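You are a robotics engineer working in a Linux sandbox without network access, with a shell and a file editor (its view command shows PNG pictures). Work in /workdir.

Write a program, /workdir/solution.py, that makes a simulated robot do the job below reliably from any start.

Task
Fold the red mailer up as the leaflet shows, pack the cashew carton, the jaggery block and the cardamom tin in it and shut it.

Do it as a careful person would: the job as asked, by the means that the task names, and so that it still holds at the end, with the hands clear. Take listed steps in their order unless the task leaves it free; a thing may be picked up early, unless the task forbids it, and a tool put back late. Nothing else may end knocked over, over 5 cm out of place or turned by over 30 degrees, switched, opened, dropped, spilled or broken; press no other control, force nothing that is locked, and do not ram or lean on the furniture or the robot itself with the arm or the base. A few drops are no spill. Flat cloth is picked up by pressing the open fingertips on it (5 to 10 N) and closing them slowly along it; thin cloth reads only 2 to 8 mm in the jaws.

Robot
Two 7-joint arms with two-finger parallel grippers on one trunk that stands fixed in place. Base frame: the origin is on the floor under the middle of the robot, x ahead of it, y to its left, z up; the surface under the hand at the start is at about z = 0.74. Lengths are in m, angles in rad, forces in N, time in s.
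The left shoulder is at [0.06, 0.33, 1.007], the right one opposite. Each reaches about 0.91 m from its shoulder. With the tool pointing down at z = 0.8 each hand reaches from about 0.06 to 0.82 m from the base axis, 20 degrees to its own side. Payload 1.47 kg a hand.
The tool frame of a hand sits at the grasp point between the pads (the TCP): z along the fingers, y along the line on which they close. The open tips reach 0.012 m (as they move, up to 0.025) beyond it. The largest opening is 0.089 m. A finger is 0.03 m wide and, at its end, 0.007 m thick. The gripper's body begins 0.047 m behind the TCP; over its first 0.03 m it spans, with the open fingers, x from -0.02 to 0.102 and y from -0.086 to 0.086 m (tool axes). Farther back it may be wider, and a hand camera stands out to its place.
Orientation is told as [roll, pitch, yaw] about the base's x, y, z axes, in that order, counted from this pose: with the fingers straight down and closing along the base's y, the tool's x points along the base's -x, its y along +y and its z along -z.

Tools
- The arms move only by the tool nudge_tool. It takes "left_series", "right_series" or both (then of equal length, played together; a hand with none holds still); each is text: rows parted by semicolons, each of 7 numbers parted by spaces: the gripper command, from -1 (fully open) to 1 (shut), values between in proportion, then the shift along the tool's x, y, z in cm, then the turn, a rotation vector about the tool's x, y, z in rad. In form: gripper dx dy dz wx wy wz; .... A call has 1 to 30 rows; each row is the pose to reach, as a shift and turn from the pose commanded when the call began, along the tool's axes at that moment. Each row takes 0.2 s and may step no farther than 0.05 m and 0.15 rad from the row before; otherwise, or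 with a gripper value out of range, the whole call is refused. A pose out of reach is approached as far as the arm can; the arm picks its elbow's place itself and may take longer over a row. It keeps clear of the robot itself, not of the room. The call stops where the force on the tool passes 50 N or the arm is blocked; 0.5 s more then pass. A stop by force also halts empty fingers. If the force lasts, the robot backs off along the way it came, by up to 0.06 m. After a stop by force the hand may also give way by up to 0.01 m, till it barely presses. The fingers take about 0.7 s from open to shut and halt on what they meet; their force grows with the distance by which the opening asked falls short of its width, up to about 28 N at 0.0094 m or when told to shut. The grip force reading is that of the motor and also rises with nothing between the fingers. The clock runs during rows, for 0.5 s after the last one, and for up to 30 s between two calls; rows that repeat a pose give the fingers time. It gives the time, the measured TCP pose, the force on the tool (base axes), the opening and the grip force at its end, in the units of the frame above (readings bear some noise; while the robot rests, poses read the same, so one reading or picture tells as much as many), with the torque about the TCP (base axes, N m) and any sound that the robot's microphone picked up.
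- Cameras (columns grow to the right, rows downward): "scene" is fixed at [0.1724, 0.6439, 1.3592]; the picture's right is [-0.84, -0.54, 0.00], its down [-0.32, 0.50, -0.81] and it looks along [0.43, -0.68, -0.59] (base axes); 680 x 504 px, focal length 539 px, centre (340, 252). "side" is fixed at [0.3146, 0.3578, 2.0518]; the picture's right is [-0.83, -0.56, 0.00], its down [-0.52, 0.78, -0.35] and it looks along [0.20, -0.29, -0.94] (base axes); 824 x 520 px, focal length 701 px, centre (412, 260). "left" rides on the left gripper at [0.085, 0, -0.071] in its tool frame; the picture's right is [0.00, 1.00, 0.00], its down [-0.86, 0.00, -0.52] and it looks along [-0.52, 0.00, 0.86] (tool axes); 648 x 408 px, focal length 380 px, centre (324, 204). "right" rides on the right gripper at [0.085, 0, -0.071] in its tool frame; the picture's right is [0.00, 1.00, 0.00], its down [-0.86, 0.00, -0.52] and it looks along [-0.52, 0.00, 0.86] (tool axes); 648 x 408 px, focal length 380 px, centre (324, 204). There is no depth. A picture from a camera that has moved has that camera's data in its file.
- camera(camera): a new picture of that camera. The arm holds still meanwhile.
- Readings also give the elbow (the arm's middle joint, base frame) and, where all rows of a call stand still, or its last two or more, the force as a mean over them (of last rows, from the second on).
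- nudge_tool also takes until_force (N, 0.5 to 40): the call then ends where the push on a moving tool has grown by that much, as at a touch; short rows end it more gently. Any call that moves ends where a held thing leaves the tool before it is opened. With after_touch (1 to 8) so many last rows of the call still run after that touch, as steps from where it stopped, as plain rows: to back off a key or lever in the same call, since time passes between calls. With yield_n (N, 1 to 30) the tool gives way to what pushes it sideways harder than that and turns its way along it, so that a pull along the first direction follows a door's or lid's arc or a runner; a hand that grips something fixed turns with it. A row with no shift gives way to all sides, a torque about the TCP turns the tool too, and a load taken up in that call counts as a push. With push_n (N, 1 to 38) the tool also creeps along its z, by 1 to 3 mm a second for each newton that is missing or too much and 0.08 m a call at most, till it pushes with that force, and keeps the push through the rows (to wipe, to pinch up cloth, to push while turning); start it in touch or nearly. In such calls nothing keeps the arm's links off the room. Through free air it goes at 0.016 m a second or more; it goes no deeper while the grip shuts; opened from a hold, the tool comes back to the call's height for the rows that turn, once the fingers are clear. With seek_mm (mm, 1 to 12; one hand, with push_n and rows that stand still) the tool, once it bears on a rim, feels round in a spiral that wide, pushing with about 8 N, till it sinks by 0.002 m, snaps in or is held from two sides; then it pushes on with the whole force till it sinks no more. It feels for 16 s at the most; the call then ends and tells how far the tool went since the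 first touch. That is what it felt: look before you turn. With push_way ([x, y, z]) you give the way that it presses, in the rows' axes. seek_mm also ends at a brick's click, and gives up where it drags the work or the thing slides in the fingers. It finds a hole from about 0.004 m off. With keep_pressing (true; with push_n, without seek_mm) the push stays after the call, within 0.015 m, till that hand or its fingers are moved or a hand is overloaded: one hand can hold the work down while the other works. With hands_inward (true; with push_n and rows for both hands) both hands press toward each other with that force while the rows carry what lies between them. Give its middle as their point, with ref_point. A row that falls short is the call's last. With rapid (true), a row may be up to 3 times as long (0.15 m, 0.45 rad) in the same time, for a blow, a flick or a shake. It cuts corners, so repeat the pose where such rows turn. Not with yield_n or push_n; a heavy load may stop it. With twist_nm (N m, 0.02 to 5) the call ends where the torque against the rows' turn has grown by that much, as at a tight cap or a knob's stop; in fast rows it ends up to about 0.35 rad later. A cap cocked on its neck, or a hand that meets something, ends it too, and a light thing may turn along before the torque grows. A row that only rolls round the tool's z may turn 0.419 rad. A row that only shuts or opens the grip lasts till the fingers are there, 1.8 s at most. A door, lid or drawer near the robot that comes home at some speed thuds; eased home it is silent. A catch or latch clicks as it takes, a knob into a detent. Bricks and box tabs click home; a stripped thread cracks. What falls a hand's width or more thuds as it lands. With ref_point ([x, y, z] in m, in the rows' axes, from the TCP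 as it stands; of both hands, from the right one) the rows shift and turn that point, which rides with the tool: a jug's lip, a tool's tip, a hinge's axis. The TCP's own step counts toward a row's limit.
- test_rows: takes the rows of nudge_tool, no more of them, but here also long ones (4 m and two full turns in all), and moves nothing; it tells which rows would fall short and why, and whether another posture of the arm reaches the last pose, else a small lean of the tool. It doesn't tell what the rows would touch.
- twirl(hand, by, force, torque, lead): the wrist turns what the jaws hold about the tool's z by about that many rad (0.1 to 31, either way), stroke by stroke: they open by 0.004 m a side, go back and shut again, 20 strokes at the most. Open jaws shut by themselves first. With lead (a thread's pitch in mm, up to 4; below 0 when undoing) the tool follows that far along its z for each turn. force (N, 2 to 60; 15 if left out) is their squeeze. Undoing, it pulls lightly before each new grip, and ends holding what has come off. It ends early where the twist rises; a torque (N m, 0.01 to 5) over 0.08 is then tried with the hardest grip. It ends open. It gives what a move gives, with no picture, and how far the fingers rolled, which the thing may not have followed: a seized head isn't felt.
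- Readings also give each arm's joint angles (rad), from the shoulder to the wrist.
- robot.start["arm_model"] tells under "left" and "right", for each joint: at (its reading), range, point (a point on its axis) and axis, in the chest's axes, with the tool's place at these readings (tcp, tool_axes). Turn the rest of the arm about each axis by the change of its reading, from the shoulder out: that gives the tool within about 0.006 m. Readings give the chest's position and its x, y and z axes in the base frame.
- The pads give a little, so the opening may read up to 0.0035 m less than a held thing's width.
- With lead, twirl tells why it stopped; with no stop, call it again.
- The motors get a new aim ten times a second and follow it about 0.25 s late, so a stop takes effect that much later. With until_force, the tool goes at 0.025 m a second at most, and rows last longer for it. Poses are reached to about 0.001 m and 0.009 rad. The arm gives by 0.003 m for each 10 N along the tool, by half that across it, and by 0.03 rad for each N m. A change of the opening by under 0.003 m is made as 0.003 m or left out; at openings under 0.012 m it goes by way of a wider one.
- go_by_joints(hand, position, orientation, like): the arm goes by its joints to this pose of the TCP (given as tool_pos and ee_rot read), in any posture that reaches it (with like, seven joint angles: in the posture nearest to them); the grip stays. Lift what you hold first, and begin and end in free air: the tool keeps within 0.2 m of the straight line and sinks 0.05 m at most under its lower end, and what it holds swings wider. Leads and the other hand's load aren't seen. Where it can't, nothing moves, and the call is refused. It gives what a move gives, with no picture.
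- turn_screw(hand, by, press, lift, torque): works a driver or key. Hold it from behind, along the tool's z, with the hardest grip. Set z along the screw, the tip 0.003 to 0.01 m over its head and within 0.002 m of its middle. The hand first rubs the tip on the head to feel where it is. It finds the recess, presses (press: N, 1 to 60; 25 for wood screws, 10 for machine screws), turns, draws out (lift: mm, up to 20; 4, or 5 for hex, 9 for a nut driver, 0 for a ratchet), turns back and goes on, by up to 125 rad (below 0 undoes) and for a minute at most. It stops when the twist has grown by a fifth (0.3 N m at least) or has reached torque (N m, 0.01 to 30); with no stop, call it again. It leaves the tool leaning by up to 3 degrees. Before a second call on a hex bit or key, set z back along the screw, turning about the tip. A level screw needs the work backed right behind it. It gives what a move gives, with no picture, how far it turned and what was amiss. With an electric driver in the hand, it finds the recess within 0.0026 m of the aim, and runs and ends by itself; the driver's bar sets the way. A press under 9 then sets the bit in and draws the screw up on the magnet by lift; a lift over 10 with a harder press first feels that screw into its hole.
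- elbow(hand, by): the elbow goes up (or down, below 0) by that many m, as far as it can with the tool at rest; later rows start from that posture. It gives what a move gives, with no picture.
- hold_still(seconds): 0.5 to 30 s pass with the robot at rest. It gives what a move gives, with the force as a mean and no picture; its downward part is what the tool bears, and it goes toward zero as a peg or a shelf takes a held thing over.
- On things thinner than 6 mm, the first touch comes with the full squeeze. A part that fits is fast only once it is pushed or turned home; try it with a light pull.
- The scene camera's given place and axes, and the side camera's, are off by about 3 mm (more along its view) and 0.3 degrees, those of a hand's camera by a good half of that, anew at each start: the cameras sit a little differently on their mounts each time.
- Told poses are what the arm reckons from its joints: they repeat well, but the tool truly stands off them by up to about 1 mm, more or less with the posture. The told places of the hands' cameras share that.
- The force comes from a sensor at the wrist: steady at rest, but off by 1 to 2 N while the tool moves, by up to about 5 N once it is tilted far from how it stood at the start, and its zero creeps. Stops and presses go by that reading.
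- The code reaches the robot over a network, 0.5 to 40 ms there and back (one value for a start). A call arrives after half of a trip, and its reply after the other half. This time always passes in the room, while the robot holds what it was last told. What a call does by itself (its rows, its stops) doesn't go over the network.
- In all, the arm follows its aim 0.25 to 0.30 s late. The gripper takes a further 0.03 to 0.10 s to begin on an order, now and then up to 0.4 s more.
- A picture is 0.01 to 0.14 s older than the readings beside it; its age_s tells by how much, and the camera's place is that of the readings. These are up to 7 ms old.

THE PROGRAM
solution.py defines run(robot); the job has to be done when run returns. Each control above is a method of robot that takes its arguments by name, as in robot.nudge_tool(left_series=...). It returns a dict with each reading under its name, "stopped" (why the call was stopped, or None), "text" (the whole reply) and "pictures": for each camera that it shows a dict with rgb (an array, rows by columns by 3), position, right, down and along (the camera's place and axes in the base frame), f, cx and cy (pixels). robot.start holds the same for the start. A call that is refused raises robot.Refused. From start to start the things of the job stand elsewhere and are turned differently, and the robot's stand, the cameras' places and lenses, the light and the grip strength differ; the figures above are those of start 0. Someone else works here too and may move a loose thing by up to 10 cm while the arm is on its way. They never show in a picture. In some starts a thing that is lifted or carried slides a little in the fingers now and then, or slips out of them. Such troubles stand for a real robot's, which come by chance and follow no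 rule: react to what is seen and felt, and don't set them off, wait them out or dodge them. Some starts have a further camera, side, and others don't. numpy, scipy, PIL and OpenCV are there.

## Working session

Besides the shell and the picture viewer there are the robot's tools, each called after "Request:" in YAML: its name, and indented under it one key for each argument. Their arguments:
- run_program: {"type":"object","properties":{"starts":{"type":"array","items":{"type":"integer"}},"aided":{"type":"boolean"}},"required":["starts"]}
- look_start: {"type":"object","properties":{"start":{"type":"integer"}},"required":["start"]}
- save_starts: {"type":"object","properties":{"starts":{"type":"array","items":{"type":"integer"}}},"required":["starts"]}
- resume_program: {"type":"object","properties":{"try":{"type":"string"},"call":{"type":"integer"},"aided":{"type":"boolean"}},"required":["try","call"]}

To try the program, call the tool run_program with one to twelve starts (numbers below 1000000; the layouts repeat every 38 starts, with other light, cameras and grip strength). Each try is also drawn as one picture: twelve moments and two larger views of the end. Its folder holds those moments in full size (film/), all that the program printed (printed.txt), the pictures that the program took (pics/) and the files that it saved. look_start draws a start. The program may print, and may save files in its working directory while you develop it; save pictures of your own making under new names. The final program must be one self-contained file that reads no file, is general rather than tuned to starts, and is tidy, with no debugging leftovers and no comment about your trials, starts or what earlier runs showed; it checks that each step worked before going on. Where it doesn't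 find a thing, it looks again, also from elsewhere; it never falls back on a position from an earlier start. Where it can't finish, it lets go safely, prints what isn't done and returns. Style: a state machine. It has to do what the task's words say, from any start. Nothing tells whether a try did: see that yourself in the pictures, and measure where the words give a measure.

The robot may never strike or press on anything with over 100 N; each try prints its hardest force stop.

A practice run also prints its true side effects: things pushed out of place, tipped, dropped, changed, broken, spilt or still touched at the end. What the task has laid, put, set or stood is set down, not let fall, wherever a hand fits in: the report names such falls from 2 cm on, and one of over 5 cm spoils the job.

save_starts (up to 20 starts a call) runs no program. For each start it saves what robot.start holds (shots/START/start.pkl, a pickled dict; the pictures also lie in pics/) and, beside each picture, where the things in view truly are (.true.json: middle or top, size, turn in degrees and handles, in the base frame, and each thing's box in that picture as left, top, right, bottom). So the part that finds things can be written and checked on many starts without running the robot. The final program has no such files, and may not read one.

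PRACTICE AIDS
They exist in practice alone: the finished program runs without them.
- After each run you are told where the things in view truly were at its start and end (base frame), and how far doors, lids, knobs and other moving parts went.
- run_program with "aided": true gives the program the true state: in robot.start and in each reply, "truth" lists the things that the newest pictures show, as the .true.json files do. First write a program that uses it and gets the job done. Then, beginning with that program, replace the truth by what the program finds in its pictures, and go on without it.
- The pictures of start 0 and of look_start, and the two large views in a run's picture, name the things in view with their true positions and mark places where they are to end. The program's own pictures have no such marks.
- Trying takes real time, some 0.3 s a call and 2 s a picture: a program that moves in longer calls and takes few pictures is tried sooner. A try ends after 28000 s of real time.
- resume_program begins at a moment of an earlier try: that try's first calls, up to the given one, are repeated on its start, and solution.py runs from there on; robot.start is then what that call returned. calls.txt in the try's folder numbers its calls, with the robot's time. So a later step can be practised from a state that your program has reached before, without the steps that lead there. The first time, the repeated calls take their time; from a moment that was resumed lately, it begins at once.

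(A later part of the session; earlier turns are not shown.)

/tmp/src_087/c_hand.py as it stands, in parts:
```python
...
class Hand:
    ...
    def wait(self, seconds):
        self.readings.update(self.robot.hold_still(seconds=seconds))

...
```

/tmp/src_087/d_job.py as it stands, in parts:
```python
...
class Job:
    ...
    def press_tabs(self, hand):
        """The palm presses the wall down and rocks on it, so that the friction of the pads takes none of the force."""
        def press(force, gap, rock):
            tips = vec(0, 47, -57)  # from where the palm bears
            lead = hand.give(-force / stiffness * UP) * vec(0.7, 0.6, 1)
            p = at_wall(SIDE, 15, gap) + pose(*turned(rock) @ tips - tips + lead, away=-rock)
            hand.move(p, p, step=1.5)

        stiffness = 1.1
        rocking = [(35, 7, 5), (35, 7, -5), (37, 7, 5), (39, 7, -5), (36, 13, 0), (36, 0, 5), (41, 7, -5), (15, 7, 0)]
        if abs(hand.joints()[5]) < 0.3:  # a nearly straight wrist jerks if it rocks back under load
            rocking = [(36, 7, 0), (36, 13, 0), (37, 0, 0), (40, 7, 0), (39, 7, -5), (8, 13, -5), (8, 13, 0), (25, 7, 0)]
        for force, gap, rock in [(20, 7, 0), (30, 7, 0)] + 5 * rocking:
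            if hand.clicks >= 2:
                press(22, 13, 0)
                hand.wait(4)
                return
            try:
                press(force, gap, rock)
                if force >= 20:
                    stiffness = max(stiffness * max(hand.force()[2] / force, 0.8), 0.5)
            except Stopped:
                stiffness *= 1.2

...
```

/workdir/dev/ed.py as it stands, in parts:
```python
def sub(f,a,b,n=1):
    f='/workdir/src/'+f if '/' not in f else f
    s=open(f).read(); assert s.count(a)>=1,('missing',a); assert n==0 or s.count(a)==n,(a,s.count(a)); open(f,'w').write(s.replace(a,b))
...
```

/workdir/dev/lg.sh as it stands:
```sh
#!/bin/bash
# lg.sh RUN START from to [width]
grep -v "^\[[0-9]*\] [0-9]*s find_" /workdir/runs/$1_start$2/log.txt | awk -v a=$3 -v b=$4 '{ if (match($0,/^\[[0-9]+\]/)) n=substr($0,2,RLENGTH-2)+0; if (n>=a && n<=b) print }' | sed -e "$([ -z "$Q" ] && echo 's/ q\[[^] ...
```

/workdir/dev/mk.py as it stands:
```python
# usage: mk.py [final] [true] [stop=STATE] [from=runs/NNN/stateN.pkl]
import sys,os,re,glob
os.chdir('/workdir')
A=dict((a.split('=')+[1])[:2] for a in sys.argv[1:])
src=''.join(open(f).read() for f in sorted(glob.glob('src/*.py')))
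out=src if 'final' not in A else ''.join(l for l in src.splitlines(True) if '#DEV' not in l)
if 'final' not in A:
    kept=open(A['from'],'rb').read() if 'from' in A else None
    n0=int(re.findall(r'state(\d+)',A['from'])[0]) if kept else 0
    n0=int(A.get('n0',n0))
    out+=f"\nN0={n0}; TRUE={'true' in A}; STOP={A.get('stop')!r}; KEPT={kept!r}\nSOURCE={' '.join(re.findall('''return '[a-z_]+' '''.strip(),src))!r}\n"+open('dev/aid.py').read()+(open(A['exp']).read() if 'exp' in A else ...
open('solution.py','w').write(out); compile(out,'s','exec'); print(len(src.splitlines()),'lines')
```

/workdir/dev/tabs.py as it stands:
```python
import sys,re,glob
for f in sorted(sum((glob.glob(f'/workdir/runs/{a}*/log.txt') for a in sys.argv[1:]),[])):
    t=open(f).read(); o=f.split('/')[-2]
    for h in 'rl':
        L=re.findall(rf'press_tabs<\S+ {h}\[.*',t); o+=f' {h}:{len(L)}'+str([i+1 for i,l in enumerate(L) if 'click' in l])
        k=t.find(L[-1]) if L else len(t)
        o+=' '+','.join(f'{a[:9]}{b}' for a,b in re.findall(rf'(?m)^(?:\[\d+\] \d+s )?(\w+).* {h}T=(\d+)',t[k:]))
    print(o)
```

```bash
cd /workdir && dev/lg.sh 077 321 195 201 170; dev/lg.sh 077 321 345 351 170;  dev/lg.sh 077 25 186 192 170; dev/lg.sh 077 28 188 194 170; python3 dev/tabs.py 06 07 | grep "r:[1-9]" | cut -c1-150 | tail -42
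```

```text
[195] 400s roll_wall<close_right_wall r[89.7 12.4 17.][0 0 -20] F[0.9 -1.4 4.4] w9.1 rT=58
[196] 402s press<press_tabs r[89.8 12.6 16.2][0 0 -20] F[1.5 0.1 16.1] w9.6 rI=119
[197] 404s press<press_tabs r[89.8 12.4 13.9][0 0 -20] F[1.6 0.1 24.7] w9.6 !!heard: click, click rT=80 rI=100
[198] 407s press<press_tabs r[88.3 11.7 13.1][0 0 -19] F[-0.4 2.1 19.3] w13.2
[199] 412s wait<press_tabs m[0 -1 0]
[200] 413s roll_wall<close_right_wall r[88.6 11.8 18.5][0 0 -20] F[-0.3 -0.3 0.2] w12.7 m[0 -1 0]
[201] 415s roll_wall<close_right_wall r[90.9 -5.9 102.4][0 0 -20] F[0.2 0.1 0.4] w36.0 m[0 -1 0]
[345] 632s park<hold_right_wall r[253.3 -63. 174.3][38 0 0] F[0.3 0.2 0.6] w49.7 m[0 2 0]
[346] 633s park<hold_right_wall r[224.7 -39. 149.5][0 0 0] F[0.2 0.2 0.6] w40.3 m[0 2 0]
[347] 635s hold_right_wall<slide_away r[89.8 -6.5 100.][0 0 -20] F[0.2 0.1 0.3] w40.3 m[0 2 0]
[348] 638s pinch<hold_right_wall r[89.5 -8.6 35.8][0 0 -20] F[0.5 0.2 0.1] w9.6 m[0 2 0] jag[37 27 14]-1
[349] 641s carry<slide_away r[92.9 47.7 35.5][0 0 -20] F[-0.1 -0.4 0.8] w9.6 m[3 57 1] cas[-34 8 14]0
[350] 642s release<slide_away r[89.8 -32.8 101.6][0 0 -20] F[0.2 0.5 0.5] w29.3 m[-1 1 0] rT=77
## >> fold_wings [350] 642s
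[351] 644s park<fold_wings l[225.8 -40.2 149.9][270 22 0] F[-0.6 -0.1 -0.5] w0.0 m[-1 1 0]
[186] 384s roll_wall<close_right_wall r[89.9 14.1 15.9][0 0 -20] F[0.6 0.1 3.1] w9.3 m[-1 0 0] rT=58
[187] 386s press<press_tabs r[89.7 14.2 15.4][0 0 -20] F[4.1 -2.9 16.8] w9.6 m[-1 0 0] rI=119
[188] 389s press<press_tabs r[89.8 14.1 13.4][0 0 -20] F[2.7 -0.5 23.3] w9.6 !!heard: click, click m[-1 0 0] rT=80 rI=100
[189] 390s press<press_tabs r[88.1 13.3 12.1][0 1 -19] F[0.4 1.1 19.1] w12.7 m[-1 0 0]
[190] 394s wait<press_tabs m[-1 0 0] rT=84 rI=97
[191] 396s roll_wall<close_right_wall r[88.7 13.6 17.9][0 0 -20] F[-0. -0.2 -0.2] w12.7 m[-1 0 0]
[192] 398s roll_wall<close_right_wall r[89.3 -5.7 102.3][0 0 -20] F[0. 0. 0.1] w36.0 m[-1 0 0] B=90
[188] 411s press<press_tabs r[89.7 13.2 16.6][0 0 -20] F[5.1 -2.5 17.4] w9.3 m[1 0 0] rT=60 rI=119
[189] 413s press<press_tabs r[89.9 13.1 15.6][0 0 -20] F[5. -2.2 26.1] w9.3 m[1 0 0] rT=67 rI=112
[190] 414s press<press_tabs r[89.5 15.4 16.9][1 0 -22] F[3.3 0.6 31.3] w9.6 m[1 0 0] rT=70 rI=109
[191] 417s press<press_tabs r[89.8 8.1 9.5][0 0 -15] F[2.8 0.4 32.1] w9.3 !!heard: click, click m[1 0 0] rT=86 rI=94
[192] 420s press<press_tabs r[88.3 12.5 13.][0 1 -19] F[-0.2 2.1 19.6] w12.8 m[1 0 0]
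[193] 425s wait<press_tabs m[1 0 0]
[194] 426s roll_wall<close_right_wall r[88.3 13.4 18.2][0 0 -20] F[0.7 -0.2 -0.7] w12.8 m[1 0 0]
```

```bash
cd /workdir && python3 - <<'EOF'
import sys; sys.path.insert(0,'dev')
from ed import *
sub('d_job.py','''                press(22, 13, 0)
                hand.wait(4)
''','''                press(22, 13, 0)
                press(34, 13, 0)  # the tabs click before they are fully in
                hand.wait(4)
''')
EOF
python3 dev/mk.py stop=pack
```

```text
1578 lines
```

Request:
run_program:
  starts: [321,25,31835,41]
  aided: true

```text
start 321: the program ran to its end; ended at 502 s after 258 calls; force stops 0; side effects: none; picture: runs/087_start321/film.png
truly, at the start (base frame, m): red mailer middle [0.52, 0.193, 0.741], turned -111.0 degrees; cashew carton middle [0.608, -0.226, 0.758], turned -97.0 degrees; red mailer inside top [0.523, 0.192, 0.743], turned -111.0 degrees; jaggery block middle [0.513, -0.219, 0.758], turned -90.0 degrees; cardamom tin middle [0.703, -0.234, 0.758], turned -94.0 degrees; red mailer right front ear middle [0.393, 0.117, 0.741], turned to -0.0 degrees (shut 90.0, open 0.0); red mailer right outer wall middle [0.474, 0.074, 0.741], turned to -0.0 degrees (shut 90.0, open 0.0); red mailer front wall middle [0.433, 0.226, 0.741], turned to 0.0 degrees (shut 90.0, open 0.0); red mailer right wall top middle [0.461, 0.039, 0.741], turned to 0.0 degrees (shut 90.0, open 0.0); red mailer right inner wall middle [0.448, 0.005, 0.741], turned to 0.0 degrees (shut 90.0, open 0.0); red mailer right back ear middle [0.564, 0.052, 0.741], turned to 0.0 degrees (shut 90.0, open 0.0); red mailer back wall middle [0.607, 0.16, 0.741], turned to -0.0 degrees (shut 90.0,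 open 0.0); red mailer left front ear middle [0.475, 0.334, 0.741], turned to -0.0 degrees (shut 90.0, open 0.0); red mailer left outer wall middle [0.565, 0.312, 0.741], turned to -0.0 degrees (shut 90.0, open 0.0); goods board middle [0.608, -0.226, 0.744], turned -94.0 degrees; red mailer right lid wing middle [0.654, 0.027, 0.741], turned to 0.0 degrees (shut 90.0, open 0.0)
truly, at the end (base frame, m): red mailer middle [0.512, 0.081, 0.741], turned -86.0 degrees; cashew carton middle [0.608, -0.226, 0.758], turned -97.0 degrees; red mailer inside top [0.516, 0.082, 0.743], turned -86.0 degrees; jaggery block middle [0.513, -0.219, 0.758], turned -90.0 degrees; cardamom tin middle [0.703, -0.234, 0.758], turned -94.0 degrees; red mailer left lid wing middle [0.565, 0.193, 0.867], turned to -0.0 degrees (shut 90.0, open 0.0); red mailer right lid wing middle [0.581, -0.021, 0.867], turned to -0.0 degrees (shut 90.0, open 0.0); red mailer tuck flap middle [0.575, 0.086, 0.955], turned to -0.2 degrees (shut 90.0, open 0.0); red mailer left wall top middle [0.505, 0.171, 0.809], turned to 91.2 degrees (shut 90.0, open 0.0); red mailer right wall top middle [0.518, -0.009, 0.81], turned to 86.7 degrees (shut 90.0, open 0.0); red mailer left front ear middle [0.473, 0.169, 0.774], turned to 89.5 degrees (shut 90.0, open 0.0); red mailer lid middle [0.573, 0.086, 0.867], turned to -1.2 degrees (shut 90.0, open 0.0); red mailer right front ear middle [0.486, -0.011, 0.774], turned to 89.5 degrees (shut 90.0, open 0.0); red mailer left outer wall middle [0.505, 0.175, 0.776], turned to 89.6 degrees (shut 90.0, open 0.0); red mailer left inner wall middle [0.506, 0.168, 0.776], turned to 88.2 degrees (shut 90.0, open 0.0); red mailer right inner wall middle [0.518, -0.005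, 0.776], turned to 92.7 degrees (shut 90.0, open 0.0)
truly, parts that move: red mailer right front ear turns from 90 (shut) to 0 (open) degrees: -0 at the start, -4.9 to 152.8 on the way, 89.5 at the end; red mailer right outer wall turns from 90 (shut) to 0 (open) degrees: -0 at the start, -0 to 90.5 on the way, 89.6 at the end; red mailer front wall turns from 90 (shut) to 0 (open) degrees: 0 at the start, 0 to 137.2 on the way, 90.4 at the end; red mailer right wall top turns from 90 (shut) to 0 (open) degrees: 0 at the start, -2.5 to 89.4 on the way, 86.7 at the end; red mailer right inner wall turns from 90 (shut) to 0 (open) degrees: 0 at the start, 0 to 140.8 on the way, 92.7 at the end; red mailer right back ear turns from 90 (shut) to 0 (open) degrees: 0 at the start, 0 to 145.8 on the way, 89.5 at the end; red mailer back wall turns from 90 (shut) to 0 (open) degrees: -0 at the start, -0 to 90.9 on the way, 89.6 at the end; red mailer left front ear turns from 90 (shut) to 0 (open) degrees: -0 at the start, -4.9 to 152.7 on the way, 89.5 at the end
The mailer is folded, packed and shut.
end F=91 B=90 lfe=90 lO=90 lT=91 rfe=90 rbe=90 rO=90 rT=87 rI=93 rW=-0 L=-1 lbe=90 lI=88 K=-0 lW=-0

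start 25: the program ran to its end; ended at 522 s after 262 calls; force stops 0; side effects: none; picture: runs/087_start25/film.png
truly, at the start (base frame, m): red mailer middle [0.456, 0.084, 0.741], turned -87.0 degrees; cashew carton middle [0.602, -0.29, 0.758], turned 120.0 degrees; red mailer inside top [0.46, 0.085, 0.743], turned -87.0 degrees; jaggery block middle [0.682, -0.239, 0.758], turned 127.0 degrees; cardamom tin middle [0.522, -0.342, 0.758], turned 123.0 degrees; goods board middle [0.602, -0.29, 0.744], turned 123.0 degrees; red mailer front wall middle [0.364, 0.079, 0.741], turned to 0.0 degrees (shut 90.0, open 0.0); red mailer right front ear middle [0.371, -0.037, 0.741], turned to -0.0 degrees (shut 90.0, open 0.0); red mailer right inner wall middle [0.468, -0.117, 0.741], turned to 0.0 degrees (shut 90.0, open 0.0); red mailer right outer wall middle [0.463, -0.043, 0.741], turned to -0.0 degrees (shut 90.0, open 0.0); red mailer left front ear middle [0.358, 0.195, 0.741], turned to -0.0 degrees (shut 90.0, open 0.0); red mailer right wall top middle [0.466, -0.08, 0.741], turned to 0.0 degrees (shut 90.0, open 0.0); red mailer back wall middle [0.549, 0.09, 0.741], turned to -0.0 degrees (shut 90.0, open 0.0); red mailer left outer wall middle [0.449, 0.212, 0.741], turned to -0.0 degrees (shut 90.0, open 0.0); red mailer right back ear middle [0.554, -0.026, 0.741], turned to 0.0 degrees (shut 90.0, open 0.0); red mailer left wall top middle [0.447, 0.249, 0.741], turned to 0.0 degrees (shut 90.0, open 0.0)
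truly, at the end (base frame, m): red mailer middle [0.485, 0.082, 0.741], turned -86.0 degrees; cashew carton middle [0.602, -0.29, 0.758], turned 120.0 degrees; red mailer inside top [0.489, 0.082, 0.743], turned -86.0 degrees; jaggery block middle [0.682, -0.239, 0.758], turned 127.0 degrees; cardamom tin middle [0.522, -0.342, 0.758], turned 123.0 degrees; red mailer tuck flap middle [0.538, 0.085, 0.955], turned to 0.4 degrees (shut 90.0, open 0.0); red mailer left lid wing middle [0.535, 0.193, 0.867], turned to -0.4 degrees (shut 90.0, open 0.0); red mailer right lid wing middle [0.549, -0.022, 0.867], turned to -0.1 degrees (shut 90.0, open 0.0); red mailer right wall top middle [0.491, -0.008, 0.81], turned to 86.3 degrees (shut 90.0, open 0.0); red mailer left wall top middle [0.48, 0.172, 0.809], turned to 90.9 degrees (shut 90.0, open 0.0); red mailer lid middle [0.542, 0.085, 0.867], turned to 2.8 degrees (shut 90.0, open 0.0); red mailer left front ear middle [0.447, 0.17, 0.774], turned to 89.5 degrees (shut 90.0, open 0.0); red mailer right front ear middle [0.458, -0.01, 0.774], turned to 89.5 degrees (shut 90.0, open 0.0); red mailer right inner wall middle [0.49, -0.004, 0.776], turned to 93.1 degrees (shut 90.0, open 0.0); red mailer left outer wall middle [0.479, 0.175, 0.776], turned to 89.6 degrees (shut 90.0, open 0.0); red mailer left inner wall middle [0.48, 0.168, 0.776], turned to 88.5 degrees (shut 90.0, open 0.0)
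truly, parts that move: red mailer front wall turns from 90 (shut) to 0 (open) degrees: 0 at the start, 0 to 138.6 on the way, 89.1 at the end; red mailer right front ear turns from 90 (shut) to 0 (open) degrees: -0 at the start, -7.5 to 151.2 on the way, 89.5 at the end; red mailer right inner wall turns from 90 (shut) to 0 (open) degrees: 0 at the start, 0 to 140.4 on the way, 93.1 at the end; red mailer right outer wall turns from 90 (shut) to 0 (open) degrees: -0 at the start, -0 to 90.4 on the way, 89.6 at the end; red mailer left front ear turns from 90 (shut) to 0 (open) degrees: -0 at the start, -7.5 to 154.4 on the way, 89.5 at the end; red mailer right wall top turns from 90 (shut) to 0 (open) degrees: 0 at the start, -2.7 to 89.1 on the way, 86.3 at the end; red mailer back wall turns from 90 (shut) to 0 (open) degrees: -0 at the start, -0 to 90.2 on the way, 89.6 at the end; red mailer left outer wall turns from 90 (shut) to 0 (open) degrees: -0 at the start, -0 to 90.5 on the way, 89.6 at the end
The mailer is folded, packed and shut.
end F=89 B=90 lfe=90 lbe=90 lO=90 lT=91 lI=88 rfe=90 rT=86 rI=93 rO=89 L=3 rbe=90 rW=-0 K=0 lW=-0

start 31835: the program ran to its end; ended at 512 s after 251 calls; force stops 0; side effects: none; picture: runs/087_start31835/film.png
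truly, at the start (base frame, m): red mailer middle [0.503, 0.101, 0.741], turned -62.0 degrees; cashew carton middle [0.587, -0.309, 0.758], turned -10.0 degrees; red mailer inside top [0.507, 0.103, 0.743], turned -62.0 degrees; jaggery block middle [0.576, -0.404, 0.758], turned -3.0 degrees; cardamom tin middle [0.599, -0.215, 0.758], turned -7.0 degrees; red mailer front wall middle [0.421, 0.058, 0.741], turned to 0.0 degrees (shut 90.0, open 0.0); red mailer left front ear middle [0.368, 0.161, 0.741], turned to -0.0 degrees (shut 90.0, open 0.0); red mailer left outer wall middle [0.444, 0.214, 0.741], turned to -0.0 degrees (shut 90.0, open 0.0); red mailer left wall top middle [0.426, 0.247, 0.741], turned to 0.0 degrees (shut 90.0, open 0.0); red mailer back wall middle [0.586, 0.144, 0.741], turned to -0.0 degrees (shut 90.0, open 0.0); red mailer left back ear middle [0.53, 0.247, 0.741], turned to 0.0 degrees (shut 90.0, open 0.0); red mailer left inner wall middle [0.409, 0.28, 0.741], turned to 0.0 degrees (shut 90.0, open 0.0); red mailer right front ear middle [0.476, -0.045, 0.741], turned to -0.0 degrees (shut 90.0, open 0.0); red mailer right outer wall middle [0.562, -0.012, 0.741], turned to -0.0 degrees (shut 90.0, open 0.0); red mailer right back ear middle [0.638, 0.041, 0.741], turned to 0.0 degrees (shut 90.0, open 0.0); red mailer right wall top middle [0.58, -0.045, 0.741], turned to 0.0 degrees (shut 90.0, open 0.0)
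truly, at the end (base frame, m): red mailer middle [0.506, 0.082, 0.741], turned -86.0 degrees; cashew carton middle [0.587, -0.309, 0.758], turned -10.0 degrees; red mailer inside top [0.51, 0.082, 0.743], turned -86.0 degrees; jaggery block middle [0.576, -0.404, 0.758], turned -3.0 degrees; cardamom tin middle [0.599, -0.215, 0.758], turned -7.0 degrees; red mailer left lid wing middle [0.56, 0.193, 0.867], turned to 0.0 degrees (shut 90.0, open 0.0); red mailer right lid wing middle [0.575, -0.021, 0.867], turned to 0.1 degrees (shut 90.0, open 0.0); red mailer tuck flap middle [0.571, 0.087, 0.955], turned to -0.2 degrees (shut 90.0, open 0.0); red mailer right wall top middle [0.512, -0.008, 0.81], turned to 87.4 degrees (shut 90.0, open 0.0); red mailer left wall top middle [0.499, 0.172, 0.81], turned to 89.8 degrees (shut 90.0, open 0.0); red mailer lid middle [0.568, 0.086, 0.867], turned to -1.3 degrees (shut 90.0, open 0.0); red mailer right front ear middle [0.48, -0.01, 0.774], turned to 89.5 degrees (shut 90.0, open 0.0); red mailer left front ear middle [0.467, 0.169, 0.774], turned to 89.5 degrees (shut 90.0, open 0.0); red mailer right inner wall middle [0.512, -0.004, 0.776], turned to 92.0 degrees (shut 90.0, open 0.0); red mailer right outer wall middle [0.513, -0.011, 0.776], turned to 89.6 degrees (shut 90.0, open 0.0); red mailer left outer wall middle [0.499, 0.175, 0.776], turned to 89.6 degrees (shut 90.0, open 0.0)
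truly, parts that move: red mailer front wall turns from 90 (shut) to 0 (open) degrees: 0 at the start, 0 to 138.3 on the way, 90.9 at the end; red mailer left front ear turns from 90 (shut) to 0 (open) degrees: -0 at the start, -7 to 152.6 on the way, 89.5 at the end; red mailer left outer wall turns from 90 (shut) to 0 (open) degrees: -0 at the start, -0 to 90.4 on the way, 89.6 at the end; red mailer left wall top turns from 90 (shut) to 0 (open) degrees: 0 at the start, -2.8 to 92 on the way, 89.8 at the end; red mailer back wall turns from 90 (shut) to 0 (open) degrees: -0 at the start, -0 to 89.2 on the way, 89.2 at the end; red mailer left back ear turns from 90 (shut) to 0 (open) degrees: 0 at the start, -8.1 to 149 on the way, 89.5 at the end; red mailer left inner wall turns from 90 (shut) to 0 (open) degrees: 0 at the start, 0 to 140.5 on the way, 89.6 at the end; red mailer right front ear turns from 90 (shut) to 0 (open) degrees: -0 at the start, -7 to 153.6 on the way, 89.5 at the end
The mailer is folded, packed and shut.
end F=91 B=89 lfe=90 lbe=90 lO=90 lT=90 lI=90 lW=0 rfe=90 rI=92 L=-1 rO=90 rbe=90 rT=87 K=-0 rW=0

start 41: the program ran to its end; ended at 503 s after 251 calls; force stops 0; side effects: none; picture: runs/087_start41/film.png
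truly, at the start (base frame, m): red mailer middle [0.572, 0.297, 0.741], turned -81.0 degrees; cashew carton middle [0.644, -0.183, 0.758], turned -151.0 degrees; red mailer inside top [0.576, 0.297, 0.743], turned -81.0 degrees; jaggery block middle [0.593, -0.103, 0.758], turned -144.0 degrees; cardamom tin middle [0.694, -0.264, 0.758], turned -148.0 degrees; red mailer front wall middle [0.481, 0.282, 0.741], turned to 0.0 degrees (shut 90.0, open 0.0); red mailer right front ear middle [0.5, 0.167, 0.741], turned to -0.0 degrees (shut 90.0, open 0.0); red mailer left front ear middle [0.463, 0.397, 0.741], turned to -0.0 degrees (shut 90.0, open 0.0); red mailer right outer wall middle [0.592, 0.171, 0.741], turned to -0.0 degrees (shut 90.0, open 0.0); red mailer left outer wall middle [0.552, 0.423, 0.741], turned to -0.0 degrees (shut 90.0, open 0.0); goods board middle [0.644, -0.183, 0.744], turned -148.0 degrees; red mailer right wall top middle [0.598, 0.134, 0.741], turned to 0.0 degrees (shut 90.0, open 0.0); red mailer left wall top middle [0.546, 0.46, 0.741], turned to 0.0 degrees (shut 90.0, open 0.0); red mailer right inner wall middle [0.604, 0.098, 0.741], turned to 0.0 degrees (shut 90.0, open 0.0); red mailer back wall middle [0.664, 0.311, 0.741], turned to -0.0 degrees (shut 90.0, open 0.0); red mailer left inner wall middle [0.54, 0.496, 0.741], turned to 0.0 degrees (shut 90.0, open 0.0)
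truly, at the end (base frame, m): red mailer middle [0.511, 0.191, 0.741], turned -86.0 degrees; cashew carton middle [0.644, -0.183, 0.758], turned -151.0 degrees; red mailer inside top [0.515, 0.191, 0.743], turned -86.0 degrees; jaggery block middle [0.593, -0.103, 0.758], turned -144.0 degrees; cardamom tin middle [0.694, -0.264, 0.758], turned -148.0 degrees; red mailer right lid wing middle [0.58, 0.088, 0.867], turned to -0.0 degrees (shut 90.0, open 0.0); red mailer left lid wing middle [0.565, 0.302, 0.867], turned to 0.2 degrees (shut 90.0, open 0.0); red mailer tuck flap middle [0.576, 0.195, 0.955], turned to -0.0 degrees (shut 90.0, open 0.0); red mailer right wall top middle [0.518, 0.101, 0.81], turned to 87.8 degrees (shut 90.0, open 0.0); red mailer left wall top middle [0.505, 0.281, 0.809], turned to 91.9 degrees (shut 90.0, open 0.0); red mailer lid middle [0.573, 0.195, 0.867], turned to -1.3 degrees (shut 90.0, open 0.0); red mailer right front ear middle [0.485, 0.098, 0.774], turned to 89.5 degrees (shut 90.0, open 0.0); red mailer left front ear middle [0.473, 0.278, 0.774], turned to 89.5 degrees (shut 90.0, open 0.0); red mailer right inner wall middle [0.517, 0.104, 0.776], turned to 91.6 degrees (shut 90.0, open 0.0); red mailer right outer wall middle [0.518, 0.097, 0.776], turned to 89.6 degrees (shut 90.0, open 0.0); red mailer left outer wall middle [0.505, 0.284, 0.776], turned to 89.6 degrees (shut 90.0, open 0.0)
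truly, parts that move: red mailer front wall turns from 90 (shut) to 0 (open) degrees: 0 at the start, 0 to 136.5 on the way, 90.9 at the end; red mailer right front ear turns from 90 (shut) to 0 (open) degrees: -0 at the start, -3.7 to 152.9 on the way, 89.5 at the end; red mailer left front ear turns from 90 (shut) to 0 (open) degrees: -0 at the start, -3.7 to 152.8 on the way, 89.5 at the end; red mailer right outer wall turns from 90 (shut) to 0 (open) degrees: -0 at the start, -0.3 to 90.5 on the way, 89.6 at the end; red mailer left outer wall turns from 90 (shut) to 0 (open) degrees: -0 at the start, -0 to 90.4 on the way, 89.6 at the end; red mailer right wall top turns from 90 (shut) to 0 (open) degrees: 0 at the start, -2.5 to 90.9 on the way, 87.8 at the end; red mailer left wall top turns from 90 (shut) to 0 (open) degrees: 0 at the start, -2.9 to 93 on the way, 91.9 at the end; red mailer right inner wall turns from 90 (shut) to 0 (open) degrees: 0 at the start, 0 to 140.6 on the way, 91.6 at the end
The mailer is folded, packed and shut.
end F=90 B=89 lfe=90 lO=90 lT=92 rfe=90 rbe=90 rO=90 rT=88 rI=92 L=-1 rW=-0 lbe=90 lI=88 lW=0 K=-0
```

```bash
cd /workdir; for d in runs/087_start*; do echo "== $d"; grep -A4 "click" $d/log.txt | sed -e 's/ q\[[^]]*\]//g' | cut -c1-130; grep "^## [a-z]" $d/log.txt | cut -c1-200; done
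```

```text
== runs/087_start25
[202] 420s press<press_tabs r[89.5 13.2 13.][0 0 -20] F[0.9 -1.1 23.5] w9.6 !!heard: click, click m[-1 1 0] rT=80 rI=100
[203] 421s press<press_tabs r[88. 12.8 12.3][0 1 -20] F[-0.9 0.5 20.1] w13.3 m[-1 1 0]
[204] 423s press<press_tabs r[87.8 12.1 11.2][0 1 -19] F[0.1 0.6 31.9] w13.3 m[-1 1 0] rT=88 rI=92
[205] 427s wait<press_tabs m[-1 1 0]
[206] 429s roll_wall<close_right_wall r[89.4 13.6 17.6][0 0 -20] F[0.2 0.3 0.5] w13.3 m[-1 1 0]
--
[251] 507s press<press_tabs l[90.1 14.3 13.6][0 0 -20] F[-0.4 -2.2 26.2] w9.6 !!heard: click, click m[0 2 0] lT=80 lI=100
[252] 509s press<press_tabs l[89.6 13.8 12.4][0 0 -19] F[-1.1 -1.4 21.9] w13.3 m[0 2 0] lT=87 lI=93
[253] 510s press<press_tabs l[89.2 13.5 11.9][0 0 -19] F[-1.1 -1.1 32.7] w13.3 m[0 2 0] lT=91 lI=90
[254] 515s wait<press_tabs m[0 2 0]
[255] 516s roll_wall<close_left_wall l[91.3 13.7 16.3][0 0 -20] F[0.2 -0.2 -0.6] w13.3 m[0 2 0]
## end F=89 B=90 lfe=90 lbe=90 lO=90 lT=91 lI=88 rfe=90 rT=86 rI=93 rO=89 L=3 rbe=90 rW=-0 K=0 lW=-0
== runs/087_start31835
[191] 406s press<press_tabs r[90.1 5.8 8.7][0 0 -15] F[0.8 1.4 31.8] w9.2 !!heard: click, click m[-1 -2 0] rI=95 rT=86
[192] 409s press<press_tabs r[89.3 10.5 12.1][0 0 -19] F[-1.5 1.7 20.6] w13.3 m[-1 -2 0] rI=92 rT=88
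[193] 411s press<press_tabs r[88.7 10.2 11.8][0 1 -19] F[-0.2 2.6 32.2] w13.3 m[-1 -2 0]
[194] 415s wait<press_tabs m[-1 -2 0]
[195] 417s roll_wall<close_right_wall r[90.6 11.4 16.8][0 0 -20] F[0.8 0.8 -0.6] w13.3 m[-1 -2 0]
--
[240] 497s press<press_tabs l[89.8 13.6 13.6][0 0 -20] F[-2.3 0.4 25.3] w9.5 !!heard: click, click m[1 -1 -1] lT=80 lI=100
[241] 499s press<press_tabs l[88.8 13.2 12.9][0 0 -19] F[-3.3 0. 21.4] w13.3 m[1 -1 -1] lT=84 lI=96
[242] 501s press<press_tabs l[88.5 12.9 12.1][-1 0 -19] F[-3.5 4.3 34.6] w13.3 m[1 -2 -1] lT=91 lI=90
[243] 505s wait<press_tabs m[1 -2 -1]
[244] 507s roll_wall<close_left_wall l[91.4 13.6 17.2][0 0 -20] F[-1.1 -1.1 -0.6] w13.3 m[1 -1 0]
## end F=91 B=89 lfe=90 lbe=90 lO=90 lT=90 lI=90 lW=0 rfe=90 rI=92 L=-1 rO=90 rbe=90 rT=87 K=-0 rW=0
== runs/087_start321
[198] 401s press<press_tabs r[89.9 14.6 15.5][1 0 -22] F[-1.2 2.7 27.7] w9.6 !!heard: click, click m[0 0 0] rT=86 rI=94
[199] 404s press<press_tabs r[88.3 11.5 12.9][0 1 -19] F[-0.2 0.3 20.3] w12.7 m[0 0 -1]
[200] 406s press<press_tabs r[88.1 11.3 12.4][0 1 -19] F[0.4 1.9 31.4] w13.2 m[0 0 -1] rT=89 rI=92
[201] 411s wait<press_tabs m[0 0 -1]
[202] 412s roll_wall<close_right_wall r[89. 13. 19.][0 0 -20] F[-0. -0.2 0.3] w12.7 m[0 0 -1]
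--
[247] 487s press<press_tabs l[89.3 13.8 13.2][0 0 -20] F[-1. -1.7 26.5] w9.6 !!heard: click, click m[1 0 0] lT=80 lI=100
[248] 489s press<press_tabs l[88.4 13.9 12.5][0 0 -19] F[-2.4 1.3 20.8] w13.2 m[0 1 0] lT=88 lI=92
[249] 491s press<press_tabs l[88.1 13.8 12.1][0 0 -20] F[-2.7 3.3 33.9] w13.2 m[0 1 0] lT=91 lI=89
[250] 495s wait<press_tabs m[0 1 0]
[251] 497s roll_wall<close_left_wall l[90. 13.9 16.5][0 0 -20] F[-0.8 -0.4 -0.4] w13.2 m[0 0 0]
## end F=91 B=90 lfe=90 lO=90 lT=91 rfe=90 rbe=90 rO=90 rT=87 rI=93 rW=-0 L=-1 lbe=90 lI=88 K=-0 lW=-0
== runs/087_start41
[191] 402s press<press_tabs r[90.6 16.1 15.][1 0 -22] F[-2.1 3.9 33.7] w9.6 !!heard: click, click m[0 -1 0] rT=89 rI=92
[192] 404s press<press_tabs r[89.7 13.1 12.4][0 1 -19] F[-1.4 0.9 22.7] w13.2 m[0 -1 0]
[193] 406s press<press_tabs r[89.1 12.6 11.8][0 1 -19] F[-1.2 2.9 33.5] w13.2 m[0 -1 0]
[194] 410s wait<press_tabs m[0 -1 0]
[195] 412s roll_wall<close_right_wall r[91.4 14.5 16.5][0 0 -20] F[-0.5 -0.3 -0.3] w13.2 m[0 -1 0]
--
[240] 488s press<press_tabs l[89.6 14.2 13.5][0 0 -20] F[-0.9 0.3 28.8] w9.6 !!heard: click, click m[0 0 -1] lT=81 lI=99
[241] 490s press<press_tabs l[89.1 13.6 12.4][0 0 -19] F[-2.8 1.7 20.7] w13.2 m[0 0 -1] lT=89 lI=92
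[242] 491s press<press_tabs l[88.8 13.6 11.9][-1 0 -19] F[-2.5 4. 36.] w13.2 m[1 0 -1] lT=92 lI=88
[243] 496s wait<press_tabs m[1 0 0]
[244] 497s roll_wall<close_left_wall l[90.3 14.1 18.4][0 0 -20] F[-0.4 0.4 0.3] w13.2 m[1 0 0]
## end F=90 B=89 lfe=90 lO=90 lT=92 rfe=90 rbe=90 rO=90 rT=88 rI=92 L=-1 rW=-0 lbe=90 lI=88 lW=0 K=-0
```

```bash
cd /workdir && python3 dev/mk.py final && cp solution.py /tmp/final_088.py && rm -rf /tmp/src_088 && cp -r src /tmp/src_088 && grep -n "truth\|open(\|pickle\|#DEV\|import " solution.py; python3 -m pyflakes solution.py 2>&1 | head
```

```text
1578 lines
7:import re
8:from collections import Counter, namedtuple
10:import cv2
11:import numpy as np
12:from numpy.linalg import norm
13:from scipy.linalg import block_diag
14:from scipy.ndimage import distance_transform_edt, map_coordinates
15:from scipy.optimize import minimize
16:from scipy.spatial import ConvexHull
17:from scipy.spatial.transform import Rotation
python3.13: No module named pyflakes
```

Request:
run_program:
  starts: [37997,39024,40051,41078,42105,43132,44159,45186,46213,47240,48267,49294]

```text
start 37997: the program ran to its end; ended at 772 s after 411 calls; force stops 0; side effects: none; picture: runs/088_start37997/film.png
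truly, at the start (base frame, m): red mailer middle [0.416, 0.125, 0.741], turned -92.0 degrees; cashew carton middle [0.582, -0.309, 0.758], turned -177.0 degrees; red mailer inside top [0.42, 0.125, 0.743], turned -92.0 degrees; jaggery block middle [0.573, -0.214, 0.758], turned -170.0 degrees; cardamom tin middle [0.591, -0.403, 0.758], turned -174.0 degrees; red mailer back wall middle [0.509, 0.122, 0.741], turned to -0.0 degrees (shut 90.0, open 0.0); red mailer right back ear middle [0.504, 0.006, 0.741], turned to 0.0 degrees (shut 90.0, open 0.0); red mailer right outer wall middle [0.412, -0.002, 0.741], turned to -0.0 degrees (shut 90.0, open 0.0); red mailer right wall top middle [0.411, -0.039, 0.741], turned to 0.0 degrees (shut 90.0, open 0.0); red mailer front wall middle [0.323, 0.128, 0.741], turned to 0.0 degrees (shut 90.0, open 0.0); red mailer right front ear middle [0.321, 0.012, 0.741], turned to -0.0 degrees (shut 90.0, open 0.0); red mailer lid middle [0.6, 0.12, 0.741], turned to -0.0 degrees (shut 90.0, open 0.0); red mailer right lid wing middle [0.597, 0.012, 0.741], turned to 0.0 degrees (shut 90.0, open 0.0); red mailer right inner wall middle [0.409, -0.076, 0.741], turned to 0.0 degrees (shut 90.0, open 0.0); red mailer left back ear middle [0.511, 0.239, 0.741], turned to 0.0 degrees (shut 90.0, open 0.0); red mailer left outer wall middle [0.42, 0.253, 0.741], turned to -0.0 degrees (shut 90.0, open 0.0)
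truly, at the end (base frame, m): red mailer middle [0.564, 0.082, 0.741], turned -86.0 degrees; red mailer right wall top middle [0.57, -0.008, 0.81], turned to 86.4 degrees (shut 90.0, open 0.0); red mailer left wall top middle [0.558, 0.172, 0.81], turned to 89.0 degrees (shut 90.0, open 0.0); red mailer right lid wing middle [0.571, 0.0, 0.782], turned to 89.1 degrees (shut 90.0, open 0.0); red mailer right outer wall middle [0.57, -0.011, 0.776], turned to 89.6 degrees (shut 90.0, open 0.0); red mailer left lid wing middle [0.56, 0.164, 0.782], turned to 89.1 degrees (shut 90.0, open 0.0); red mailer right inner wall middle [0.57, -0.004, 0.776], turned to 93.0 degrees (shut 90.0, open 0.0); red mailer left outer wall middle [0.558, 0.176, 0.776], turned to 89.6 degrees (shut 90.0, open 0.0); red mailer left inner wall middle [0.558, 0.168, 0.776], turned to 90.4 degrees (shut 90.0, open 0.0); red mailer lid middle [0.565, 0.082, 0.807], turned to 91.5 degrees (shut 90.0, open 0.0); red mailer tuck flap middle [0.508, 0.078, 0.774], turned to 88.1 degrees (shut 90.0, open 0.0); red mailer front wall middle [0.505, 0.078, 0.775], turned to 89.3 degrees (shut 90.0, open 0.0); red mailer back wall middle [0.622, 0.086, 0.776], turned to 90.8 degrees (shut 90.0, open 0.0); goods board middle [0.582, -0.309, 0.744], turned -174.0 degrees; blue napkin middle [0.692, 0.519, 0.754], its own corners [[0.714, 0.55, 0.741], [0.767, 0.498, 0.742], [0.74, 0.467, 0.749], [0.6, 0.602, 0.741]], 33% lying open; mailer leaflet middle [0.948, 0.044, 0.873], turned -97.0 degrees
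truly, parts that move: red mailer back wall turns from 90 (shut) to 0 (open) degrees: -0 at the start, -0 to 91.1 on the way, 90.8 at the end; red mailer right back ear turns from 90 (shut) to 0 (open) degrees: 0 at the start, -7.3 to 149.3 on the way, 89.5 at the end; red mailer right outer wall turns from 90 (shut) to 0 (open) degrees: -0 at the start, -0.1 to 90.5 on the way, 89.6 at the end; red mailer right wall top turns from 90 (shut) to 0 (open) degrees: 0 at the start, -2.4 to 90.5 on the way, 86.4 at the end; red mailer front wall turns from 90 (shut) to 0 (open) degrees: 0 at the start, 0 to 138 on the way, 89.3 at the end; red mailer right front ear turns from 90 (shut) to 0 (open) degrees: -0 at the start, -6.3 to 152.3 on the way, 89.5 at the end; red mailer lid turns from 90 (shut) to 0 (open) degrees: -0 at the start, -4.6 to 91.5 on the way, 91.5 at the end; red mailer right lid wing turns from 90 (shut) to 0 (open) degrees: 0 at the start, -0.2 to 96.5 on the way, 89.1 at the end
The mailer is folded, packed and shut.

start 39024: the program ran to its end; ended at 745 s after 396 calls; force stops 0; side effects: none; picture: runs/088_start39024/film.png
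truly, at the start (base frame, m): red mailer middle [0.502, 0.13, 0.741], turned -91.0 degrees; cashew carton middle [0.606, -0.249, 0.758], turned 29.0 degrees; red mailer inside top [0.506, 0.13, 0.743], turned -91.0 degrees; jaggery block middle [0.657, -0.329, 0.758], turned 36.0 degrees; cardamom tin middle [0.556, -0.168, 0.758], turned 32.0 degrees; red mailer front wall middle [0.409, 0.132, 0.741], turned to 0.0 degrees (shut 90.0, open 0.0); red mailer right front ear middle [0.409, 0.015, 0.741], turned to -0.0 degrees (shut 90.0, open 0.0); red mailer right outer wall middle [0.5, 0.003, 0.741], turned to -0.0 degrees (shut 90.0, open 0.0); red mailer right wall top middle [0.5, -0.034, 0.741], turned to 0.0 degrees (shut 90.0, open 0.0); red mailer back wall middle [0.595, 0.129, 0.741], turned to -0.0 degrees (shut 90.0, open 0.0); red mailer left front ear middle [0.412, 0.248, 0.741], turned to -0.0 degrees (shut 90.0, open 0.0); red mailer right back ear middle [0.592, 0.013, 0.741], turned to 0.0 degrees (shut 90.0, open 0.0); red mailer right inner wall middle [0.499, -0.071, 0.741], turned to 0.0 degrees (shut 90.0, open 0.0); red mailer left outer wall middle [0.503, 0.258, 0.741], turned to -0.0 degrees (shut 90.0, open 0.0); red mailer left back ear middle [0.595, 0.246, 0.741], turned to 0.0 degrees (shut 90.0, open 0.0); red mailer left wall top middle [0.504, 0.295, 0.741], turned to 0.0 degrees (shut 90.0, open 0.0)
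truly, at the end (base frame, m): red mailer middle [0.567, 0.13, 0.741], turned -86.0 degrees; red mailer right wall top middle [0.574, 0.04, 0.81], turned to 85.6 degrees (shut 90.0, open 0.0); red mailer left wall top middle [0.56, 0.22, 0.809], turned to 91.5 degrees (shut 90.0, open 0.0); red mailer left lid wing middle [0.562, 0.212, 0.782], turned to 89.1 degrees (shut 90.0, open 0.0); red mailer right lid wing middle [0.575, 0.048, 0.782], turned to 89.1 degrees (shut 90.0, open 0.0); red mailer left outer wall middle [0.56, 0.223, 0.776], turned to 89.6 degrees (shut 90.0, open 0.0); red mailer right outer wall middle [0.574, 0.036, 0.776], turned to 89.6 degrees (shut 90.0, open 0.0); red mailer right inner wall middle [0.574, 0.044, 0.777], turned to 93.8 degrees (shut 90.0, open 0.0); red mailer left inner wall middle [0.561, 0.216, 0.776], turned to 87.9 degrees (shut 90.0, open 0.0); red mailer lid middle [0.568, 0.13, 0.807], turned to 91.5 degrees (shut 90.0, open 0.0); red mailer tuck flap middle [0.511, 0.125, 0.774], turned to 88.1 degrees (shut 90.0, open 0.0); red mailer front wall middle [0.508, 0.125, 0.775], turned to 89.3 degrees (shut 90.0, open 0.0); red mailer back wall middle [0.626, 0.134, 0.776], turned to 90.8 degrees (shut 90.0, open 0.0); goods board middle [0.606, -0.249, 0.744], turned 32.0 degrees; mailer leaflet middle [0.936, 0.002, 0.873], turned -82.0 degrees; blue napkin middle [0.692, 0.569, 0.754], its own corners [[0.714, 0.6, 0.741], [0.767, 0.548, 0.742], [0.74, 0.517, 0.749], [0.6, 0.652, 0.741]], 33% lying open
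truly, parts that move: red mailer front wall turns from 90 (shut) to 0 (open) degrees: 0 at the start, 0 to 138.1 on the way, 89.3 at the end; red mailer right front ear turns from 90 (shut) to 0 (open) degrees: -0 at the start, -6.6 to 153 on the way, 89.5 at the end; red mailer right outer wall turns from 90 (shut) to 0 (open) degrees: -0 at the start, -0.3 to 90.5 on the way, 89.6 at the end; red mailer right wall top turns from 90 (shut) to 0 (open) degrees: 0 at the start, -2.6 to 90.4 on the way, 85.6 at the end; red mailer back wall turns from 90 (shut) to 0 (open) degrees: -0 at the start, -0 to 91.1 on the way, 90.8 at the end; red mailer left front ear turns from 90 (shut) to 0 (open) degrees: -0 at the start, -6.6 to 152.7 on the way, 89.5 at the end; red mailer right back ear turns from 90 (shut) to 0 (open) degrees: 0 at the start, -7.3 to 148.9 on the way, 89.5 at the end; red mailer right inner wall turns from 90 (shut) to 0 (open) degrees: 0 at the start, 0 to 140.2 on the way, 93.8 at the end
The mailer is folded, packed and shut.

start 40051: the program ran to its end; ended at 743 s after 396 calls; force stops 0; side effects: none; picture: runs/088_start40051/film.png
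truly, at the start (base frame, m): red mailer middle [0.522, 0.178, 0.741], turned -98.0 degrees; cashew carton middle [0.568, -0.247, 0.758], turned 69.0 degrees; red mailer inside top [0.526, 0.177, 0.743], turned -98.0 degrees; jaggery block middle [0.658, -0.277, 0.758], turned 76.0 degrees; cardamom tin middle [0.478, -0.218, 0.758], turned 72.0 degrees; red mailer right front ear middle [0.415, 0.075, 0.741], turned to -0.0 degrees (shut 90.0, open 0.0); red mailer right outer wall middle [0.504, 0.051, 0.741], turned to -0.0 degrees (shut 90.0, open 0.0); red mailer front wall middle [0.43, 0.19, 0.741], turned to 0.0 degrees (shut 90.0, open 0.0); red mailer right wall top middle [0.499, 0.014, 0.741], turned to 0.0 degrees (shut 90.0, open 0.0); red mailer right inner wall middle [0.494, -0.022, 0.741], turned to 0.0 degrees (shut 90.0, open 0.0); red mailer right back ear middle [0.597, 0.05, 0.741], turned to 0.0 degrees (shut 90.0, open 0.0); red mailer back wall middle [0.614, 0.165, 0.741], turned to -0.0 degrees (shut 90.0, open 0.0); red mailer left front ear middle [0.447, 0.305, 0.741], turned to -0.0 degrees (shut 90.0, open 0.0); goods board middle [0.568, -0.247, 0.744], turned 72.0 degrees; red mailer left outer wall middle [0.539, 0.304, 0.741], turned to -0.0 degrees (shut 90.0, open 0.0); red mailer left back ear middle [0.628, 0.28, 0.741], turned to 0.0 degrees (shut 90.0, open 0.0)
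truly, at the end (base frame, m): red mailer middle [0.566, 0.081, 0.741], turned -85.0 degrees; red mailer right wall top middle [0.573, -0.008, 0.81], turned to 85.1 degrees (shut 90.0, open 0.0); red mailer left wall top middle [0.559, 0.171, 0.81], turned to 88.8 degrees (shut 90.0, open 0.0); red mailer right lid wing middle [0.574, -0.001, 0.782], turned to 89.1 degrees (shut 90.0, open 0.0); red mailer left lid wing middle [0.561, 0.164, 0.782], turned to 89.1 degrees (shut 90.0, open 0.0); red mailer right outer wall middle [0.574, -0.012, 0.776], turned to 89.6 degrees (shut 90.0, open 0.0); red mailer left outer wall middle [0.559, 0.175, 0.776], turned to 89.6 degrees (shut 90.0, open 0.0); red mailer right inner wall middle [0.573, -0.005, 0.777], turned to 94.3 degrees (shut 90.0, open 0.0); red mailer left inner wall middle [0.559, 0.168, 0.776], turned to 90.6 degrees (shut 90.0, open 0.0); red mailer lid middle [0.567, 0.082, 0.807], turned to 91.5 degrees (shut 90.0, open 0.0); red mailer tuck flap middle [0.51, 0.077, 0.774], turned to 88.1 degrees (shut 90.0, open 0.0); red mailer front wall middle [0.507, 0.077, 0.775], turned to 89.4 degrees (shut 90.0, open 0.0); red mailer back wall middle [0.625, 0.086, 0.776], turned to 90.8 degrees (shut 90.0, open 0.0); goods board middle [0.568, -0.247, 0.744], turned 72.0 degrees; blue napkin middle [0.742, 0.569, 0.754], its own corners [[0.764, 0.6, 0.741], [0.817, 0.548, 0.742], [0.79, 0.517, 0.749], [0.65, 0.652, 0.741]], 33% lying open
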